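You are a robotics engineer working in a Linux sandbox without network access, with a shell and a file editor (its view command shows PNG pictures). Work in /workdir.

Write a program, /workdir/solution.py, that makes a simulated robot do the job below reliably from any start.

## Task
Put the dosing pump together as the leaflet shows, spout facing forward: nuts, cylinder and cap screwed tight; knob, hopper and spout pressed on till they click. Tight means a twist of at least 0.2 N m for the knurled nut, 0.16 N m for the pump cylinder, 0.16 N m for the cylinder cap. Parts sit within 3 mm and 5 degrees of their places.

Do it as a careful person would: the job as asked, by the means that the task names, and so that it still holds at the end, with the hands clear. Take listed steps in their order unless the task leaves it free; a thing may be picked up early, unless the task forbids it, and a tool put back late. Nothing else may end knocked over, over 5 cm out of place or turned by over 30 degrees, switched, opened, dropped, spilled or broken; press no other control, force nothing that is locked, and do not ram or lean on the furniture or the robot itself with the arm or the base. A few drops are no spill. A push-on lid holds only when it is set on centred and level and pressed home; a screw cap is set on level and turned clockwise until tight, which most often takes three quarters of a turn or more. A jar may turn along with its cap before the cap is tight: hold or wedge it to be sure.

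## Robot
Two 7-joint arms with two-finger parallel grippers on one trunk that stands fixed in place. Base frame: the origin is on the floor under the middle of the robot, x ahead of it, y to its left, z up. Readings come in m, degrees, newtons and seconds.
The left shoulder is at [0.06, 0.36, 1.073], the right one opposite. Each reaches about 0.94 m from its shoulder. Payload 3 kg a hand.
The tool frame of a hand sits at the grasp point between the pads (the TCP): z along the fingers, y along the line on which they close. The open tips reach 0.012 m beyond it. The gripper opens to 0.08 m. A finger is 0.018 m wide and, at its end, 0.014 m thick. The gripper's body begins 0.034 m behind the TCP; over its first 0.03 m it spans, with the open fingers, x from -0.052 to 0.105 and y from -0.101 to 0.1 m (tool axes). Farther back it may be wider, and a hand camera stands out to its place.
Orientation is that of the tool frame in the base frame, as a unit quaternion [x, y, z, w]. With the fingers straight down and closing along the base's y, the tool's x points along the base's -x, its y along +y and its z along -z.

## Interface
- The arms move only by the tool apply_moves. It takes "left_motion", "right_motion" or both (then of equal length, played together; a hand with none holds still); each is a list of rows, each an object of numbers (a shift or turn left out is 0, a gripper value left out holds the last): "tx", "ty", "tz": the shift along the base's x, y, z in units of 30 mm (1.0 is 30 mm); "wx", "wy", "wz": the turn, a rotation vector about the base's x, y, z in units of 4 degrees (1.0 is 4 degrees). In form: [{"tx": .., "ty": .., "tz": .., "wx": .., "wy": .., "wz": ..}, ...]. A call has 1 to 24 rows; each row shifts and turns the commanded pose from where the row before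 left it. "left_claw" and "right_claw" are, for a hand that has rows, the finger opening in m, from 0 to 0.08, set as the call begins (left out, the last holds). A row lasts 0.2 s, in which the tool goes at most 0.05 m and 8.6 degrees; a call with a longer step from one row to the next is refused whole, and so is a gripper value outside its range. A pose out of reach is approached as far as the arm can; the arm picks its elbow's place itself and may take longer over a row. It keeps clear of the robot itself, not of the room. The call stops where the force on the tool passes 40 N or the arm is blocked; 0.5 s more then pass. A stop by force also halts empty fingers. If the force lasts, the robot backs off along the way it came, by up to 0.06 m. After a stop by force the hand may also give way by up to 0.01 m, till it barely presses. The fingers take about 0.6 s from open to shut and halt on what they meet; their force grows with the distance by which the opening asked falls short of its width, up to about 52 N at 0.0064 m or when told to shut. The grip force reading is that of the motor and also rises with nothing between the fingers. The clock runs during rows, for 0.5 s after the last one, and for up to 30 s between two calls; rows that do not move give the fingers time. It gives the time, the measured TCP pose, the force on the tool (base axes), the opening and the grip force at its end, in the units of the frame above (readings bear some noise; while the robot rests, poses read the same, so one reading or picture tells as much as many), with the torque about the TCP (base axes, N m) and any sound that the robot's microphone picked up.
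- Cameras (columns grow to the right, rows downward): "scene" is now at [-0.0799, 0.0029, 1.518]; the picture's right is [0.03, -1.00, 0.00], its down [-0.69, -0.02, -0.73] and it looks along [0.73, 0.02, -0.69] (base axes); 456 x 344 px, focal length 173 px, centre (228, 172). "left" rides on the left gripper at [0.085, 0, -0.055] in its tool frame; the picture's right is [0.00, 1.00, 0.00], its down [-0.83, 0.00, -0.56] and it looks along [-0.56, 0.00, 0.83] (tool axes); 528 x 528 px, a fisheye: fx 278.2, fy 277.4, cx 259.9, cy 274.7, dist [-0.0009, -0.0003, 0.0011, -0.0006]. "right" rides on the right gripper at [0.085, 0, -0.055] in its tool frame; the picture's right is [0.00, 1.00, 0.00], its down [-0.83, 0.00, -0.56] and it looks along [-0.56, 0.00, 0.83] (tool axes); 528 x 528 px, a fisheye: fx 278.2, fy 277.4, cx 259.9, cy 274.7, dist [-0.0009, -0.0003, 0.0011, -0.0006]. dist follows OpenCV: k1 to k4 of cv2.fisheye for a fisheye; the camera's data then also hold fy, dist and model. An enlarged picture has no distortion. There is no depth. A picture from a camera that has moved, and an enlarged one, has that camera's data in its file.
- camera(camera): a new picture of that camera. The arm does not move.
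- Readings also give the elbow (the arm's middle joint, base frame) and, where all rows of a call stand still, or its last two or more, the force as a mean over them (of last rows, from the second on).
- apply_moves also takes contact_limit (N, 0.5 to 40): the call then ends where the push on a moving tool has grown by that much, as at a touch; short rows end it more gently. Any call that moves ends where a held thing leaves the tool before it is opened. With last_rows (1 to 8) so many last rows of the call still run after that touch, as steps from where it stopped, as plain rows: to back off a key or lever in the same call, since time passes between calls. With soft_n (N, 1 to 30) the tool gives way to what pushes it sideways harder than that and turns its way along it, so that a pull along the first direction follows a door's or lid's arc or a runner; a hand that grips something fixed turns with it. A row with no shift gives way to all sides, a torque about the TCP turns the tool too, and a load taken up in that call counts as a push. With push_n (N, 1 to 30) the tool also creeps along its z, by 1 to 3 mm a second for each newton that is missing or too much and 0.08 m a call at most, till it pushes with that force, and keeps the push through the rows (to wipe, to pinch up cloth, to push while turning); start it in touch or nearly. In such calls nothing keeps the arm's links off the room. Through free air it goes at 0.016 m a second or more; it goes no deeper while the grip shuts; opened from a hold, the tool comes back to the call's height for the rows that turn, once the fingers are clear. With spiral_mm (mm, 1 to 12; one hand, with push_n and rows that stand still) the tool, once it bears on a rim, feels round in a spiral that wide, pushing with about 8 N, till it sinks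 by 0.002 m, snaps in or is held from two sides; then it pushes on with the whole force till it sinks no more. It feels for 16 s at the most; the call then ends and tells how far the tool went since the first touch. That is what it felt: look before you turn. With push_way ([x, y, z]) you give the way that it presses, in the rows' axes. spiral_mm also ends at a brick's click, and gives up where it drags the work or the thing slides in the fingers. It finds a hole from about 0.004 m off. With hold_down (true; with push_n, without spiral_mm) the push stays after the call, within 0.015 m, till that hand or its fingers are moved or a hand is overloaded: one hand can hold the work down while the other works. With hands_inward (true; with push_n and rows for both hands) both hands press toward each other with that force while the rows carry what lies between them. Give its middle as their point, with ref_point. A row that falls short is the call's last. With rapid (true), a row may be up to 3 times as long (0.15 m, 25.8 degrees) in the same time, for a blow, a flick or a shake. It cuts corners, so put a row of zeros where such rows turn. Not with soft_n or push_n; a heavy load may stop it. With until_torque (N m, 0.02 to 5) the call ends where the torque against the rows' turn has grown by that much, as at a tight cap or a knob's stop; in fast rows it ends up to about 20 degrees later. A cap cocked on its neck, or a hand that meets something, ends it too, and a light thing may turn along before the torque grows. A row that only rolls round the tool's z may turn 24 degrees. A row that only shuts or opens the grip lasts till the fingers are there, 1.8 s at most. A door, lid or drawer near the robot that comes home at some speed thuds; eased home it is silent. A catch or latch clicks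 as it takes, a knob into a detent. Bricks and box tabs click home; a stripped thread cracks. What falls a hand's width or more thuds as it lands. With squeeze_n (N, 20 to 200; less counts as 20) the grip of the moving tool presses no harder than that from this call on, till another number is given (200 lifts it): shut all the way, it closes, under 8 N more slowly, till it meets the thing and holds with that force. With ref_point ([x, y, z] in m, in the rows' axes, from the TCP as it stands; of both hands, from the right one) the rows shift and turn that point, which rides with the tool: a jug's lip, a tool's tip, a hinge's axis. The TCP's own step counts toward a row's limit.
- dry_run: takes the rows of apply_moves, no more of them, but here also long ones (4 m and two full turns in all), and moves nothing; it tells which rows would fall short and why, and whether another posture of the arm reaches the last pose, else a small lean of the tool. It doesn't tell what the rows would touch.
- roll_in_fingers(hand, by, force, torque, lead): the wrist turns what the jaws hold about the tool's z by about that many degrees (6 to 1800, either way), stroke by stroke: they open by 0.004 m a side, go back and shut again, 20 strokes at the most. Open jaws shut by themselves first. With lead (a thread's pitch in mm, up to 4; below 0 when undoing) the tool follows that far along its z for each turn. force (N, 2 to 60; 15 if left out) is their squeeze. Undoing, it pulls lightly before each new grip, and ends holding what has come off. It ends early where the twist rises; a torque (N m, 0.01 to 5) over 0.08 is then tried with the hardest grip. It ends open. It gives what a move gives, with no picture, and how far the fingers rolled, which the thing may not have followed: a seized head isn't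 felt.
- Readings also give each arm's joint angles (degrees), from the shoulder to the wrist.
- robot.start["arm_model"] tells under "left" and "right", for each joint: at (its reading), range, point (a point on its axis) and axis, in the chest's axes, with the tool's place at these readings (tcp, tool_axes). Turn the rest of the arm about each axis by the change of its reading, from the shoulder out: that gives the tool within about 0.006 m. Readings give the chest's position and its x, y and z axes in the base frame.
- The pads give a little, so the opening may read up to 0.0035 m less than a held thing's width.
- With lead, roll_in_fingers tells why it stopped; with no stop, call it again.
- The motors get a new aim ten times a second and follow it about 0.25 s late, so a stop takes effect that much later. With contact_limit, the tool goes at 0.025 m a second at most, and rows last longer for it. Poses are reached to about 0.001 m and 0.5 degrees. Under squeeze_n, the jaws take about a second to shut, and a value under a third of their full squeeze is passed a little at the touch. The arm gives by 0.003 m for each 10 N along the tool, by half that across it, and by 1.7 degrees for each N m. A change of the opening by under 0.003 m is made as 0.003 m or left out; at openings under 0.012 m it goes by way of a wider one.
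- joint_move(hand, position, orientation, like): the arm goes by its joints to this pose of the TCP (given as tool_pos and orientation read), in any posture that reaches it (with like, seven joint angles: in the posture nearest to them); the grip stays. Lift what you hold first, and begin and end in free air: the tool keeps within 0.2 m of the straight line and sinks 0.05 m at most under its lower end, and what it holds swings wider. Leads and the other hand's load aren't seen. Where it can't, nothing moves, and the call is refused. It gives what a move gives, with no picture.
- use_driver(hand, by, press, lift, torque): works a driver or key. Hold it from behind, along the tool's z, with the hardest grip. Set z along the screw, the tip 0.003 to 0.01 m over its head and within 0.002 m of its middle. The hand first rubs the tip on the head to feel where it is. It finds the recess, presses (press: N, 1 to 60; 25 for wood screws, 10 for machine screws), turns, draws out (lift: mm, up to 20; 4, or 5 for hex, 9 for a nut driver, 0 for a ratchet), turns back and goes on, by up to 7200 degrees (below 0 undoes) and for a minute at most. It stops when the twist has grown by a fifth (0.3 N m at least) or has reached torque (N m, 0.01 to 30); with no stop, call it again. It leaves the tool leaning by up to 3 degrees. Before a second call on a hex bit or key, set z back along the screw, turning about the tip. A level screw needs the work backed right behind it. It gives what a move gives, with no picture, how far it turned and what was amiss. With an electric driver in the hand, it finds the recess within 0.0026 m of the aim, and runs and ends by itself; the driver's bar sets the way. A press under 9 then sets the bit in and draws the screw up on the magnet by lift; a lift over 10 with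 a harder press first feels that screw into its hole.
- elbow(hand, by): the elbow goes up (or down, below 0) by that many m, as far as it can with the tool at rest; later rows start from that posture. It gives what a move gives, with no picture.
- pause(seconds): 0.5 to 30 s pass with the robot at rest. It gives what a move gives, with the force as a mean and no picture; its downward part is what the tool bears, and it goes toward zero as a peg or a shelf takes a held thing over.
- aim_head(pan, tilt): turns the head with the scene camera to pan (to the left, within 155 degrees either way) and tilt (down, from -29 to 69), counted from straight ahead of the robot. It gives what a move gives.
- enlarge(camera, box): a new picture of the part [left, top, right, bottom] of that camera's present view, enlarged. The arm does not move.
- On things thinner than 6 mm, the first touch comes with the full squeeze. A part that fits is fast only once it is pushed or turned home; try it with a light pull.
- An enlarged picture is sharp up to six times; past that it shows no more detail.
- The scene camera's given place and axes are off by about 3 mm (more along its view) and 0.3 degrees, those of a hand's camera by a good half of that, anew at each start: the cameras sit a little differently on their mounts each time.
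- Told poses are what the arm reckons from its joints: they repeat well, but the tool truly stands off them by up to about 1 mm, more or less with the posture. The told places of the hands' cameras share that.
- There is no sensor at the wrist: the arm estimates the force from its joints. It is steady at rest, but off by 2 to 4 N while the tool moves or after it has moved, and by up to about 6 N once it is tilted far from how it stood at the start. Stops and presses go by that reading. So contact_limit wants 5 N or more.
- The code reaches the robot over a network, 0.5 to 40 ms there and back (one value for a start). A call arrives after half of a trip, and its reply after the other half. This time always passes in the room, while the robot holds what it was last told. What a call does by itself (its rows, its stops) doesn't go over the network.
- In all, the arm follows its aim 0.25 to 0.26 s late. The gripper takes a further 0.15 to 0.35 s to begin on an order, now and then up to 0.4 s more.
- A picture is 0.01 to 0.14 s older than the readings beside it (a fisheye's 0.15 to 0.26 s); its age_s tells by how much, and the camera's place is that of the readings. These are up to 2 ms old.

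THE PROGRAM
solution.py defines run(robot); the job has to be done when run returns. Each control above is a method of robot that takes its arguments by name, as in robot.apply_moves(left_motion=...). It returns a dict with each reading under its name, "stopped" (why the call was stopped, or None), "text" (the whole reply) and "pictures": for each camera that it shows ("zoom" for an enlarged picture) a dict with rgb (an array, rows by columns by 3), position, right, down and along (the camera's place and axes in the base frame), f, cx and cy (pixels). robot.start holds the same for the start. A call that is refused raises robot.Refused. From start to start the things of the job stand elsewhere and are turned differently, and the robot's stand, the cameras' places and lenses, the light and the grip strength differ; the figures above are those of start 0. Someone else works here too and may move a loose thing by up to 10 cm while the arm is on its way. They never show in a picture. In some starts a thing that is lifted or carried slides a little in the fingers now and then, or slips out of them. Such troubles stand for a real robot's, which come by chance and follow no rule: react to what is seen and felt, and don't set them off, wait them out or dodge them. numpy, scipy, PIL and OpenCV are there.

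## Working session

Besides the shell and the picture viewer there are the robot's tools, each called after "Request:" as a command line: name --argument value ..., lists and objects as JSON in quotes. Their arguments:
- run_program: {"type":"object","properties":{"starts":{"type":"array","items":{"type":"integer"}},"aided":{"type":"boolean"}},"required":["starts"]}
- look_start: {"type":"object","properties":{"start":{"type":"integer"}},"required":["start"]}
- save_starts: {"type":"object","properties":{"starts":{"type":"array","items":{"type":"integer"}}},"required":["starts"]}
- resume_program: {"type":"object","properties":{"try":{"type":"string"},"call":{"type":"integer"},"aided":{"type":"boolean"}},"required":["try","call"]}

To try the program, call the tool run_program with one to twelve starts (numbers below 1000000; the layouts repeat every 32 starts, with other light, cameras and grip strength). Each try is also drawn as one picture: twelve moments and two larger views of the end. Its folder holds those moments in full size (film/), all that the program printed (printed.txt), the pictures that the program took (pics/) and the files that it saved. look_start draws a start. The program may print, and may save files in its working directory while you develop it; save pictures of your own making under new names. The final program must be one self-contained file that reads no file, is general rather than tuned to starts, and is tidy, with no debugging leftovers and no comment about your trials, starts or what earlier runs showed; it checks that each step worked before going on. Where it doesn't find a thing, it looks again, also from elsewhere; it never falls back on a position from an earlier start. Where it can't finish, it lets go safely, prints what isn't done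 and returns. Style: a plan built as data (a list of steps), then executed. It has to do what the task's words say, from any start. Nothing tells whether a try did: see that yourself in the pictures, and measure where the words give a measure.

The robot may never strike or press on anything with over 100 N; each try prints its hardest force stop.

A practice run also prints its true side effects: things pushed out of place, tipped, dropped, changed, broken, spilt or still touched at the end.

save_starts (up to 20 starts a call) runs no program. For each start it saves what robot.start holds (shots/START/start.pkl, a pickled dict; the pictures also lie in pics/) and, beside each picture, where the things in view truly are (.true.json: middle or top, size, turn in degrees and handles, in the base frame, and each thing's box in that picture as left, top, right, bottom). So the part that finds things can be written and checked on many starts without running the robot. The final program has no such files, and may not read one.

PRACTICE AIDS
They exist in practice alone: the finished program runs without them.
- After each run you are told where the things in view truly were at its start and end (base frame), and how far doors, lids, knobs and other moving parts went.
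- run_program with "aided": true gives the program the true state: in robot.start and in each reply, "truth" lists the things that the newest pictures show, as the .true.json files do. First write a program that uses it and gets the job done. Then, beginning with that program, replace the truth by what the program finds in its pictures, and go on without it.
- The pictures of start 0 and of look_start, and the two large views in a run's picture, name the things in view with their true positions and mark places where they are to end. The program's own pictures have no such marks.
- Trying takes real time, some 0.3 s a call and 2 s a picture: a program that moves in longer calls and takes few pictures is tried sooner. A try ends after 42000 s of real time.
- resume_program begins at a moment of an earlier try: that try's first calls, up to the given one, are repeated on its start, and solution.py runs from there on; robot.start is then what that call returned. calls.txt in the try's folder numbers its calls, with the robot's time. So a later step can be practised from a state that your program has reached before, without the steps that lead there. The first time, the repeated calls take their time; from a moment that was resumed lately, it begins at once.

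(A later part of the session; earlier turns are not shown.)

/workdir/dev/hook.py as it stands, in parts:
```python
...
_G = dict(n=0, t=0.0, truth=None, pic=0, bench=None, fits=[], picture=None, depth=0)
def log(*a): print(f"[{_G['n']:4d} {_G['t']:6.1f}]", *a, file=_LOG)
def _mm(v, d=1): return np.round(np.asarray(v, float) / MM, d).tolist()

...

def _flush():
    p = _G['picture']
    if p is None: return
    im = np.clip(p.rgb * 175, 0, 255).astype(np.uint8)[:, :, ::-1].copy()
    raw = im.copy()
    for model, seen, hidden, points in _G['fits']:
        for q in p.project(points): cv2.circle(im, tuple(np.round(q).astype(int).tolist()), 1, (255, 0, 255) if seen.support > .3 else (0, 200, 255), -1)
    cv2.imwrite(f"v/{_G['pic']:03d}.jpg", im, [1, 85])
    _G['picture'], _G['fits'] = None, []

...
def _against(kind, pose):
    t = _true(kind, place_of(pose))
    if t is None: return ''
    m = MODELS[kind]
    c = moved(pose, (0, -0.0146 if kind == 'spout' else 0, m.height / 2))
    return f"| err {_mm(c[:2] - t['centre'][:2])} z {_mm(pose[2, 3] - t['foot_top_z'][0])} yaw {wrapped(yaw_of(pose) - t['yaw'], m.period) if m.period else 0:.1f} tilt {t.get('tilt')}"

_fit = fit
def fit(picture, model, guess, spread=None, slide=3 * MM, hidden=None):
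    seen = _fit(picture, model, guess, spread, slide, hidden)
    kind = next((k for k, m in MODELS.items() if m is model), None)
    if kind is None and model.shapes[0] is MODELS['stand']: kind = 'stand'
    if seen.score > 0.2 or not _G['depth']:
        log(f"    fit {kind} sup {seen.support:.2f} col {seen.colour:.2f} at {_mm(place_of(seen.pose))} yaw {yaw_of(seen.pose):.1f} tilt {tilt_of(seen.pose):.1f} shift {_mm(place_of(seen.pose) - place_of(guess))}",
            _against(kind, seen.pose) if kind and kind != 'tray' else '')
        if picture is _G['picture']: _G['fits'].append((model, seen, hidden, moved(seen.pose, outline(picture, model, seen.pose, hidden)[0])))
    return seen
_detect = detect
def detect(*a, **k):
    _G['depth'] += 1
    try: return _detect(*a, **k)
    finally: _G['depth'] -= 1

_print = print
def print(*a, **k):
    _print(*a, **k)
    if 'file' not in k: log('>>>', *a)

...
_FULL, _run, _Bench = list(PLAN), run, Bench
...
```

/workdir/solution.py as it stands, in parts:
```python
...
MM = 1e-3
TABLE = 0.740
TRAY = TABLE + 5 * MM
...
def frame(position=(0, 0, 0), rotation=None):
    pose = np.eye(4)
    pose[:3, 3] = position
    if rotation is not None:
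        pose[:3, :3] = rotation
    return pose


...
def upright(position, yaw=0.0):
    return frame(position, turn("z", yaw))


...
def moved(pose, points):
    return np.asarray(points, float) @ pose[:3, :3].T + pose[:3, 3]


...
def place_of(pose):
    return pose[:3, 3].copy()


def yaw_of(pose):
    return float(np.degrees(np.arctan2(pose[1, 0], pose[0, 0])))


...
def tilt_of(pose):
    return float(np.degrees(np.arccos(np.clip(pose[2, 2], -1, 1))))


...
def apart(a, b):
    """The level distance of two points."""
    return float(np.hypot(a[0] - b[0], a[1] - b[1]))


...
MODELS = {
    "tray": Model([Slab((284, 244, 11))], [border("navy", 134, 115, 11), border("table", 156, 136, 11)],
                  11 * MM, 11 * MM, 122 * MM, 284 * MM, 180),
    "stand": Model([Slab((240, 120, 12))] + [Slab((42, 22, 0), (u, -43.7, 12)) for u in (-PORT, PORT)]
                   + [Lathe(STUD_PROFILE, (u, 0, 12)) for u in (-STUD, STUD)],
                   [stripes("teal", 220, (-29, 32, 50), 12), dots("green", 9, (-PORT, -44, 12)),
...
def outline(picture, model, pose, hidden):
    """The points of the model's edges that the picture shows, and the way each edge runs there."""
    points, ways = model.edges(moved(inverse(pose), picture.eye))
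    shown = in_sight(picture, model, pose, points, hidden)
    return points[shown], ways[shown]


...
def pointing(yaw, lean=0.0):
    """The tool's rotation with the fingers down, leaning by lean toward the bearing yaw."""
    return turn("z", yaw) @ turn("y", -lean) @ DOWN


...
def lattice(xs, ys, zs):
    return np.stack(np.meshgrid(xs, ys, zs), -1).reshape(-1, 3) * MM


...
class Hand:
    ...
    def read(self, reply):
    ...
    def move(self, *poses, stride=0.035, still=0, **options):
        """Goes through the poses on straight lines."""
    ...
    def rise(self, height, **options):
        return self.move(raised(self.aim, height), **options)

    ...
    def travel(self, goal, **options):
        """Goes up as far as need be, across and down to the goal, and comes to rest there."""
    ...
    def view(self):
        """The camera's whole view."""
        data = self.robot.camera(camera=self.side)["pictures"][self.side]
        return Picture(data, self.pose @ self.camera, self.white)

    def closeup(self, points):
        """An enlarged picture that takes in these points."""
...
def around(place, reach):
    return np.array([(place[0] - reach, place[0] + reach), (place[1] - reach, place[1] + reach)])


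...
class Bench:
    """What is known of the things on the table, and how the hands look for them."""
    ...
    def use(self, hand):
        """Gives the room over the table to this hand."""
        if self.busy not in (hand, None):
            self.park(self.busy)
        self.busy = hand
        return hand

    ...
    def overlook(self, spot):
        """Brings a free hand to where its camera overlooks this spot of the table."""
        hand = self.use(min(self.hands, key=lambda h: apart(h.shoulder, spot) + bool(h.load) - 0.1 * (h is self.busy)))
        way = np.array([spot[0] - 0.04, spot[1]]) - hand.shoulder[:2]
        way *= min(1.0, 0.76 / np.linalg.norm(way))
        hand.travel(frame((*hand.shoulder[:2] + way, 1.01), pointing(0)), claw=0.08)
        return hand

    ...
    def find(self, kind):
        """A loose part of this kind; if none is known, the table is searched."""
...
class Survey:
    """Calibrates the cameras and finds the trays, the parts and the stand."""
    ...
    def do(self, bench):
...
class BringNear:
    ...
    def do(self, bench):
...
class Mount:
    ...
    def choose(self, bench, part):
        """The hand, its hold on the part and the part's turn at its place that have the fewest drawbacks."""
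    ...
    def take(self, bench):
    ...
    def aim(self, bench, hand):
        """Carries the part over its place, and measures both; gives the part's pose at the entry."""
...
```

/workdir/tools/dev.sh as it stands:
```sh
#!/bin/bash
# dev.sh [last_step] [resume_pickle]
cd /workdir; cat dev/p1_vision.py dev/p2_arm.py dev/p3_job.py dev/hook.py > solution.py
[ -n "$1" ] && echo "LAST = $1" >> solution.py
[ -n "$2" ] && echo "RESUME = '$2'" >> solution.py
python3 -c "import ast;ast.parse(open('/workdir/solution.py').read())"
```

```bash
cd /workdir && python3 - <<'E'
p='dev/hook.py'; s=open(p).read()
# log only the best fit per picture and kind
a=s.index('_fit = fit\n'); b=s.index('_detect = detect')
s=s[:a]+'''_fit = fit
_BEST = {}
def _log_fits():
    for kind, (score, text, drawn) in _BEST.items():
        print_(f"[{_G['n']:4d} {_G['t']:6.1f}]", text, file=_LOG)
        if drawn[0] is _G['picture']:
            p, model, seen, hidden = drawn
            _G['fits'].append((model, seen, hidden, moved(seen.pose, outline(p, model, seen.pose, hidden)[0])))
    _BEST.clear()
def fit(picture, model, guess, spread=None, slide=3 * MM, hidden=None):
    seen = _fit(picture, model, guess, spread, slide, hidden)
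    kind = next((k for k, m in MODELS.items() if m.shapes is model.shapes), None)
    if kind is None and model.shapes[0] is MODELS['stand']: kind = 'stand'
    score = seen.score if _G['depth'] else seen.support
    if (score > 0.2 or not _G['depth']) and score >= _BEST.get(kind, [0])[0]:
        _BEST[kind] = (score, f"    fit {kind} sup {seen.support:.2f} col {seen.colour:.2f} at {_mm(place_of(seen.pose))} yaw {yaw_of(seen.pose):.1f} tilt {tilt_of(seen.pose):.1f} shift {_mm(place_of(seen.pose) - place_of(guess))} "
                       + (_against(kind, seen.pose) if kind and kind != 'tray' else ''), (picture, model, seen, hidden))
    return seen
'''+s[b:]
s=s.replace('''def log(*a): print(f"[{_G['n']:4d} {_G['t']:6.1f}]", *a, file=_LOG)''','''print_ = print
def log(*a):
    _log_fits(); print_(f"[{_G['n']:4d} {_G['t']:6.1f}]", *a, file=_LOG)''')
s=s.replace('''def _flush():
    p = _G['picture']''','''def _flush():
    _log_fits()
    p = _G['picture']''')
open(p,'w').write(s)
E
cat > dev/x16.py <<'E'
# practice experiment: let go of every part mid-carry, note how it lies, take pictures
def _truth_of(kind, near):
    ts = [t for t in _G['truth'] if kind in t['name'].split()[-1]]
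    return min(ts, key=lambda t: apart(t['centre'], near)) if ts else None
def _run(robot):
    bench = Bench(robot); _G['bench'] = bench
    Survey().do(bench)
    rng = np.random.default_rng(int(abs(bench.stand[0, 3]) * 1e6))
    bench.stand_true = bench.stand.copy()
    spots = []
    for step in [s for s in _FULL[2:] if MODELS[s.kind].length] + [s for s in _FULL[2:] if not MODELS[s.kind].length]:
        try:
            true_stand = bench.stand
            bench.stand = upright((0.66, 0.03, TABLE), 0); 
            choice = step.choose(bench, bench.find(step.kind)); bench.stand = true_stand
            step.choose = lambda *a, c=choice: c
            hand = step.take(bench)
            start = hand.aim.copy()
            way = np.array([0.66, 0.03]) - start[:2, 3]; way /= np.linalg.norm(way)
            lift = max(35, step.entry + 0 if rng.random() < .5 else 60) * MM
            s = rng.uniform(0, lift + 0.09) if rng.random() < .6 else rng.uniform(0, lift)
            def at(s): return frame((*(way * max(0, s - lift)), min(s, lift))) @ start
            hand.move(at(min(s, lift)), at(s))
            hand.load = None
            hand.move(at(s + 0.03), claw=hand.width + 8 * MM, still=2)
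            spot = place_of(hand.pose)
            hand.rise(max(0.02, 1.0 - hand.aim[2, 3]), still=3)
            hand.view()
            t = _truth_of(step.kind, spot)
            print('DROP', step.kind, f'lift {min(s, lift) / MM + 20:.0f} side {max(0, s - lift) / MM:.0f}', t and (_mm(np.array(t['centre'])[:2] - start[:2, 3], 0), t['tilt'], t['foot_top_z']))
            if t: spots.append((step.kind, np.array(t['centre'])))
        except (Setback, robot.Refused) as e:
            bench.stand = true_stand
            print('skip', step.kind, str(e)[:60])
            for h in bench.hands: h.load = None
            bench.busy.rise(0.05, claw=.06)
    for spot in [(0.7, -0.3), (0.82, -0.2), (0.72, -0.05), (0.75, 0.35)]:
        hand = bench.overlook(spot); hand.view()
        area = around(spot, 0.17); area[0] = np.clip(area[0], bench.front, 1.0)
        halves = [[(low, (low + high) / 2), ((low + high) / 2, high)] for low, high in area]
        if spot[1] < 0.2:
            for xs in halves[0]:
                for ys in halves[1]: hand.closeup(lattice(*(np.array([xs, ys]) + (-0.02, 0.02)) / MM, np.array([TABLE, TRAY + .06]) / MM))
    for kind, c in spots:
        hand = bench.use(bench.left if c[1] > 0.15 else bench.right)
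        way = c[:2] - hand.shoulder[:2]; far = np.linalg.norm(way)
        hand.travel(frame((*c[:2], 0.88), pointing(np.degrees(np.arctan2(way[1], way[0])), 0 if far < .78 else 25)), claw=0.08)
        hand.closeup(c + lattice((-1, 1), (-1, 1), 0) * (130 if MODELS[kind].length else 60))
        log('CLOSE', kind)
E
tools/dev.sh; cat dev/x16.py >> solution.py; python3 -c "import ast;ast.parse(open('solution.py').read())"
```

```text
(no output)
```

Request:
run_program --starts '[2,3,5,7]' --aided true

```text
start 2: the program ran to its end; ended at 250 s after 194 calls; force stops 0; side effects: none; picture: runs/034_start2/film.png
truly, at the start (base frame, m): pump stand middle [0.73, 0.05, 0.78], turned -163.0 degrees; valve block middle [0.697, 0.456, 0.76], turned 24.0 degrees; pump gasket middle [0.73, 0.382, 0.758], turned 24.0 degrees; valve cover middle [0.763, 0.308, 0.755], turned 24.0 degrees; valve seat middle [0.72, -0.208, 0.757], turned -90.0 degrees; valve ball middle [0.654, -0.208, 0.753], turned -90.0 degrees; valve seat middle [0.72, -0.284, 0.757], turned -90.0 degrees; valve ball middle [0.654, -0.284, 0.753], turned -90.0 degrees; pump piston middle [0.852, -0.284, 0.795], turned -90.0 degrees; knurled nut middle [0.654, -0.36, 0.754], turned -90.0 degrees; knurled nut middle [0.72, -0.36, 0.754], turned -90.0 degrees; pump cylinder middle [0.852, -0.208, 0.783], turned -90.0 degrees; cylinder cap middle [0.786, -0.208, 0.753], turned -90.0 degrees; piston knob middle [0.786, -0.284, 0.756], turned -90.0 degrees; pump hopper middle [0.852, -0.36, 0.791], turned -90.0 degrees; pump spout middle [0.781, -0.374, 0.767], turned 0.0 degrees
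truly, at the end (base frame, m): pump stand middle [0.73, 0.05, 0.78], turned -163.0 degrees; valve block middle [0.696, 0.341, 0.774], turned 33.0 degrees; pump gasket middle [0.731, 0.375, 0.76], turned 30.0 degrees; valve cover middle [0.763, 0.308, 0.755], turned 24.0 degrees; valve seat middle [0.696, -0.204, 0.757], turned -100.0 degrees; valve ball middle [0.657, -0.119, 0.748], turned -90.0 degrees; valve seat middle [0.709, -0.229, 0.757], turned -90.0 degrees; valve ball middle [0.652, -0.226, 0.753], turned 99.0 degrees; pump piston middle [0.852, -0.284, 0.795], turned -89.0 degrees; knurled nut middle [0.654, -0.326, 0.754], turned -90.0 degrees; knurled nut middle [0.713, -0.303, 0.754], turned -90.0 degrees; pump cylinder middle [0.956, -0.175, 0.757], turned -134.0 degrees; cylinder cap middle [0.785, -0.208, 0.753], turned -90.0 degrees; piston knob middle [0.724, -0.201, 0.756], turned -114.0 degrees; pump hopper middle [0.853, -0.36, 0.791], turned -90.0 degrees; pump spout middle [0.753, -0.353, 0.752], turned -69.0 degrees
DROP block lift 80 side 74 ([-3.0, -115.0], 10, [0.752, 0.796])
skip gasket the gasket is not where it was
skip cover the fingers met something on the way to the cover
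DROP seat lift 80 side 17 ([-12.0, 55.0], 0, [0.745, 0.769])
skip seat the seat has been moved
DROP ball lift 67 side 50 ([3.0, 89.0], 8, [0.739, 0.757])
DROP ball lift 80 side 12 ([-2.0, 58.0], 175, [0.744, 0.762])
DROP nut lift 76 side 0 ([-0.0, 34.0], 0, [0.745, 0.763])
DROP nut lift 80 side 17 ([-8.0, 57.0], 0, [0.745, 0.763])
DROP cylinder lift 61 side 0 ([105.0, 33.0], 90, [0.736, 0.778])
DROP piston lift 81 side 0 ([0.0, -0.0], 0, [0.745, 0.845])
DROP cap lift 43 side 0 ([-1.0, -0.0], 0, [0.745, 0.761])
DROP knob lift 80 side 55 ([-62.0, 83.0], 180, [0.745, 0.767])
DROP hopper lift 22 side 0 ([0.0, 0.0], 0, [0.745, 0.837])
DROP spout lift 73 side 0 ([-24.0, -3.0], 90, [0.738, 0.766])

start 3: the program ran to its end; ended at 265 s after 201 calls; force stops 0; side effects: none; picture: runs/034_start3/film.png
truly, at the start (base frame, m): pump stand middle [0.728, 0.111, 0.78], turned 15.0 degrees; valve block middle [0.765, 0.484, 0.76], turned -8.0 degrees; pump gasket middle [0.754, 0.404, 0.758], turned -8.0 degrees; valve cover middle [0.744, 0.324, 0.755], turned -8.0 degrees; valve seat middle [0.715, -0.126, 0.757], turned -86.0 degrees; valve ball middle [0.649, -0.13, 0.753], turned -86.0 degrees; valve seat middle [0.72, -0.201, 0.757], turned -86.0 degrees; valve ball middle [0.654, -0.206, 0.753], turned -86.0 degrees; pump piston middle [0.852, -0.192, 0.795], turned -86.0 degrees; knurled nut middle [0.659, -0.282, 0.754], turned -86.0 degrees; knurled nut middle [0.725, -0.277, 0.754], turned -86.0 degrees; pump cylinder middle [0.846, -0.117, 0.783], turned -86.0 degrees; cylinder cap middle [0.78, -0.121, 0.753], turned -86.0 degrees; piston knob middle [0.786, -0.197, 0.756], turned -86.0 degrees; pump hopper middle [0.857, -0.268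, 0.791], turned -86.0 degrees; pump spout middle [0.787, -0.288, 0.767], turned 4.0 degrees
truly, at the end (base frame, m): pump stand middle [0.728, 0.111, 0.78], turned 15.0 degrees; valve block middle [0.762, 0.468, 0.76], turned -8.0 degrees; pump gasket middle [0.754, 0.404, 0.758], turned -8.0 degrees; valve cover middle [0.744, 0.325, 0.755], turned -8.0 degrees; valve seat middle [0.716, -0.124, 0.757], turned -86.0 degrees; valve ball middle [0.617, -0.099, 0.753], turned -79.0 degrees; valve seat middle [0.722, -0.196, 0.757], turned -86.0 degrees; valve ball middle [0.653, -0.206, 0.753], turned 11.0 degrees; pump piston middle [0.817, -0.149, 0.795], turned -84.0 degrees; knurled nut middle [0.67, -0.15, 0.756], turned 56.0 degrees; knurled nut middle [0.681, -0.284, 0.758], turned -7.0 degrees; pump cylinder middle [0.833, -0.111, 0.791], turned -86.0 degrees; cylinder cap middle [0.78, -0.121, 0.753], turned -86.0 degrees; piston knob middle [0.786, -0.197, 0.756], turned -86.0 degrees; pump hopper middle [0.883, -0.318, 0.767], turned -159.0 degrees; pump spout middle [0.758, -0.197, 0.757], turned 1.0 degrees
DROP block lift 81 side 0 ([-3.0, -17.0], 0, [0.745, 0.775])
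skip gasket the fingers met something on the way to the gasket
DROP cover lift 21 side 0 ([1.0, 1.0], 0, [0.745, 0.765])
DROP seat lift 37 side 0 ([1.0, 2.0], 0, [0.745, 0.769])
DROP seat lift 52 side 0 ([3.0, 6.0], 0, [0.745, 0.769])
DROP ball lift 50 side 0 ([-1.0, 0.0], 53, [0.741, 0.765])
DROP ball lift 38 side 0 ([-32.0, 31.0], 42, [0.741, 0.765])
DROP nut lift 80 side 56 ([11.0, 132.0], 170, [0.745, 0.768])
DROP nut lift 99 side 21 ([-44.0, -7.0], 90, [0.741, 0.775])
DROP cylinder lift 80 side 5 ([-13.0, 6.0], 0, [0.753, 0.829])
DROP piston lift 153 side 10 ([-33.0, 43.0], 0, [0.745, 0.845])
skip cap the fingers met something on the way to the cap
skip knob the fingers met something on the way to the knob
DROP hopper lift 50 side 0 ([26.0, -50.0], 85, [0.724, 0.809])
DROP spout lift 80 side 74 ([-24.0, 72.0], 52, [0.729, 0.786])

start 5: the program ran to its end; ended at 224 s after 178 calls; force stops 0; side effects: none; picture: runs/034_start5/film.png
truly, at the start (base frame, m): pump stand middle [0.81, 0.02, 0.78], turned 95.0 degrees; valve block middle [0.729, 0.372, 0.76], turned 2.0 degrees; pump gasket middle [0.732, 0.291, 0.758], turned 2.0 degrees; valve cover middle [0.734, 0.21, 0.755], turned 2.0 degrees; valve seat middle [0.717, -0.185, 0.757], turned -99.0 degrees; valve ball middle [0.652, -0.174, 0.753], turned -99.0 degrees; valve seat middle [0.705, -0.26, 0.757], turned -99.0 degrees; valve ball middle [0.64, -0.25, 0.753], turned -99.0 degrees; pump piston middle [0.835, -0.281, 0.795], turned -99.0 degrees; knurled nut middle [0.628, -0.325, 0.754], turned -99.0 degrees; knurled nut middle [0.693, -0.335, 0.754], turned -99.0 degrees; pump cylinder middle [0.847, -0.206, 0.783], turned -99.0 degrees; cylinder cap middle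 [0.782, -0.195, 0.753], turned -99.0 degrees; piston knob middle [0.77, -0.27, 0.756], turned -99.0 degrees; pump hopper middle [0.823, -0.356, 0.791], turned -99.0 degrees; pump spout middle [0.751, -0.359, 0.767], turned -9.0 degrees
truly, at the end (base frame, m): pump stand middle [0.81, 0.02, 0.78], turned 95.0 degrees; valve block middle [0.708, 0.257, 0.769], turned 2.0 degrees; pump gasket middle [0.732, 0.292, 0.766], turned 2.0 degrees; valve cover middle [0.734, 0.209, 0.755], turned 2.0 degrees; valve seat middle [0.708, -0.155, 0.757], turned -99.0 degrees; valve ball middle [0.651, -0.174, 0.753], turned -98.0 degrees; valve seat middle [0.705, -0.26, 0.757], turned -99.0 degrees; valve ball middle [0.688, 0.161, 0.748], turned -128.0 degrees; pump piston middle [0.793, -0.269, 0.768], turned -100.0 degrees; knurled nut middle [0.657, -0.321, 0.754], turned -99.0 degrees; knurled nut middle [0.694, -0.336, 0.754], turned -103.0 degrees; pump cylinder middle [0.847, -0.205, 0.783], turned -99.0 degrees; cylinder cap middle [0.782, -0.195, 0.753], turned -99.0 degrees; piston knob middle [0.77, -0.27, 0.756], turned -99.0 degrees; pump hopper middle [0.823, -0.356, 0.791], turned -99.0 degrees; pump spout middle [0.751, -0.362, 0.765], turned -4.0 degrees
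DROP block lift 99 side 75 ([-21.0, -115.0], 25, [0.745, 0.793])
skip gasket the gasket is not where it was
skip cover the fingers met something on the way to the cover
DROP seat lift 59 side 0 ([-8.0, 30.0], 0, [0.745, 0.769])
DROP seat lift 28 side 0 ([1.0, 0.0], 0, [0.745, 0.769])
DROP ball lift 49 side 0 ([-0.0, 1.0], 110, [0.743, 0.763])
DROP ball lift 80 side 84 ([11.0, 76.0], 110, [0.743, 0.763])
DROP nut lift 45 side 0 ([1.0, -1.0], 0, [0.745, 0.763])
skip nut the nut is not where it was
DROP cylinder lift 46 side 0 ([0.0, 1.0], 0, [0.745, 0.821])
DROP piston lift 82 side 0 ([-42.0, 11.0], 76, [0.742, 0.795])
skip cap the fingers met something on the way to the cap
skip knob the knob is not where it was
DROP hopper lift 24 side 0 ([-0.0, -0.0], 0, [0.745, 0.837])
DROP spout lift 36 side 0 ([0.0, -27.0], 12, [0.737, 0.793])

start 7: the program ran to its end; ended at 256 s after 203 calls; force stops 0; side effects: none; picture: runs/034_start7/film.png
truly, at the start (base frame, m): pump stand middle [0.723, 0.093, 0.78], turned -15.0 degrees; valve block middle [0.677, 0.555, 0.76], turned 0.0 degrees; pump gasket middle [0.676, 0.474, 0.758], turned 0.0 degrees; valve cover middle [0.676, 0.393, 0.755], turned 0.0 degrees; valve seat middle [0.686, -0.105, 0.757], turned -87.0 degrees; valve ball middle [0.62, -0.109, 0.753], turned -87.0 degrees; valve seat middle [0.691, -0.181, 0.757], turned -87.0 degrees; valve ball middle [0.625, -0.185, 0.753], turned -87.0 degrees; pump piston middle [0.822, -0.174, 0.795], turned -87.0 degrees; knurled nut middle [0.629, -0.261, 0.754], turned -87.0 degrees; knurled nut middle [0.695, -0.257, 0.754], turned -87.0 degrees; pump cylinder middle [0.818, -0.098, 0.783], turned -87.0 degrees; cylinder cap middle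 [0.752, -0.102, 0.753], turned -87.0 degrees; piston knob middle [0.757, -0.177, 0.756], turned -87.0 degrees; pump hopper middle [0.827, -0.25, 0.791], turned -87.0 degrees; pump spout middle [0.757, -0.268, 0.767], turned 3.0 degrees
truly, at the end (base frame, m): pump stand middle [0.723, 0.093, 0.78], turned -15.0 degrees; valve block middle [0.674, 0.474, 0.775], turned 0.0 degrees; valve cover middle [0.675, 0.39, 0.755], turned -1.0 degrees; valve seat middle [0.683, -0.082, 0.757], turned -87.0 degrees; valve ball middle [0.657, 0.032, 0.748], turned 51.0 degrees; valve seat middle [0.684, -0.14, 0.757], turned -86.0 degrees; valve ball middle [0.625, -0.186, 0.753], turned -87.0 degrees; pump piston middle [0.831, -0.15, 0.757], turned -110.0 degrees; knurled nut middle [0.628, -0.261, 0.754], turned -87.0 degrees; knurled nut middle [0.684, -0.171, 0.754], turned -87.0 degrees; pump cylinder middle [0.929, -0.067, 0.757], turned -157.0 degrees; cylinder cap middle [0.753, -0.102, 0.753], turned -87.0 degrees; piston knob middle [0.757, -0.177, 0.756], turned -87.0 degrees; pump hopper middle [0.827, -0.249, 0.791], turned -83.0 degrees; pump spout middle [0.76, -0.268, 0.767], turned 10.0 degrees; second dosing pump tray middle [0.724, -0.179, 0.747], turned -87.0 degrees
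DROP block lift 80 side 69 ([-4.0, -90.0], 0, [0.76, 0.79])
skip gasket the gasket is not where it was
DROP cover lift 54 side 0 ([-2.0, -3.0], 0, [0.745, 0.765])
DROP seat lift 53 side 0 ([-3.0, 23.0], 0, [0.745, 0.769])
DROP seat lift 80 side 7 ([-6.0, 41.0], 0, [0.745, 0.769])
DROP ball lift 80 side 89 ([38.0, 141.0], 108, [0.737, 0.759])
DROP ball lift 24 side 0 ([0.0, -1.0], 1, [0.745, 0.761])
DROP nut lift 45 side 0 ([-1.0, -1.0], 0, [0.745, 0.763])
DROP nut lift 99 side 46 ([-12.0, 86.0], 0, [0.745, 0.763])
DROP cylinder lift 65 side 0 ([-6.0, 7.0], 0, [0.753, 0.829])
DROP piston lift 80 side 36 ([10.0, 26.0], 90, [0.739, 0.775])
DROP cap lift 42 side 0 ([1.0, -1.0], 0, [0.745, 0.761])
skip knob the fingers met something on the way to the knob
DROP hopper lift 28 side 0 ([1.0, -0.0], 0, [0.745, 0.837])
DROP spout lift 58 side 0 ([9.0, -24.0], 1, [0.744, 0.789])
```

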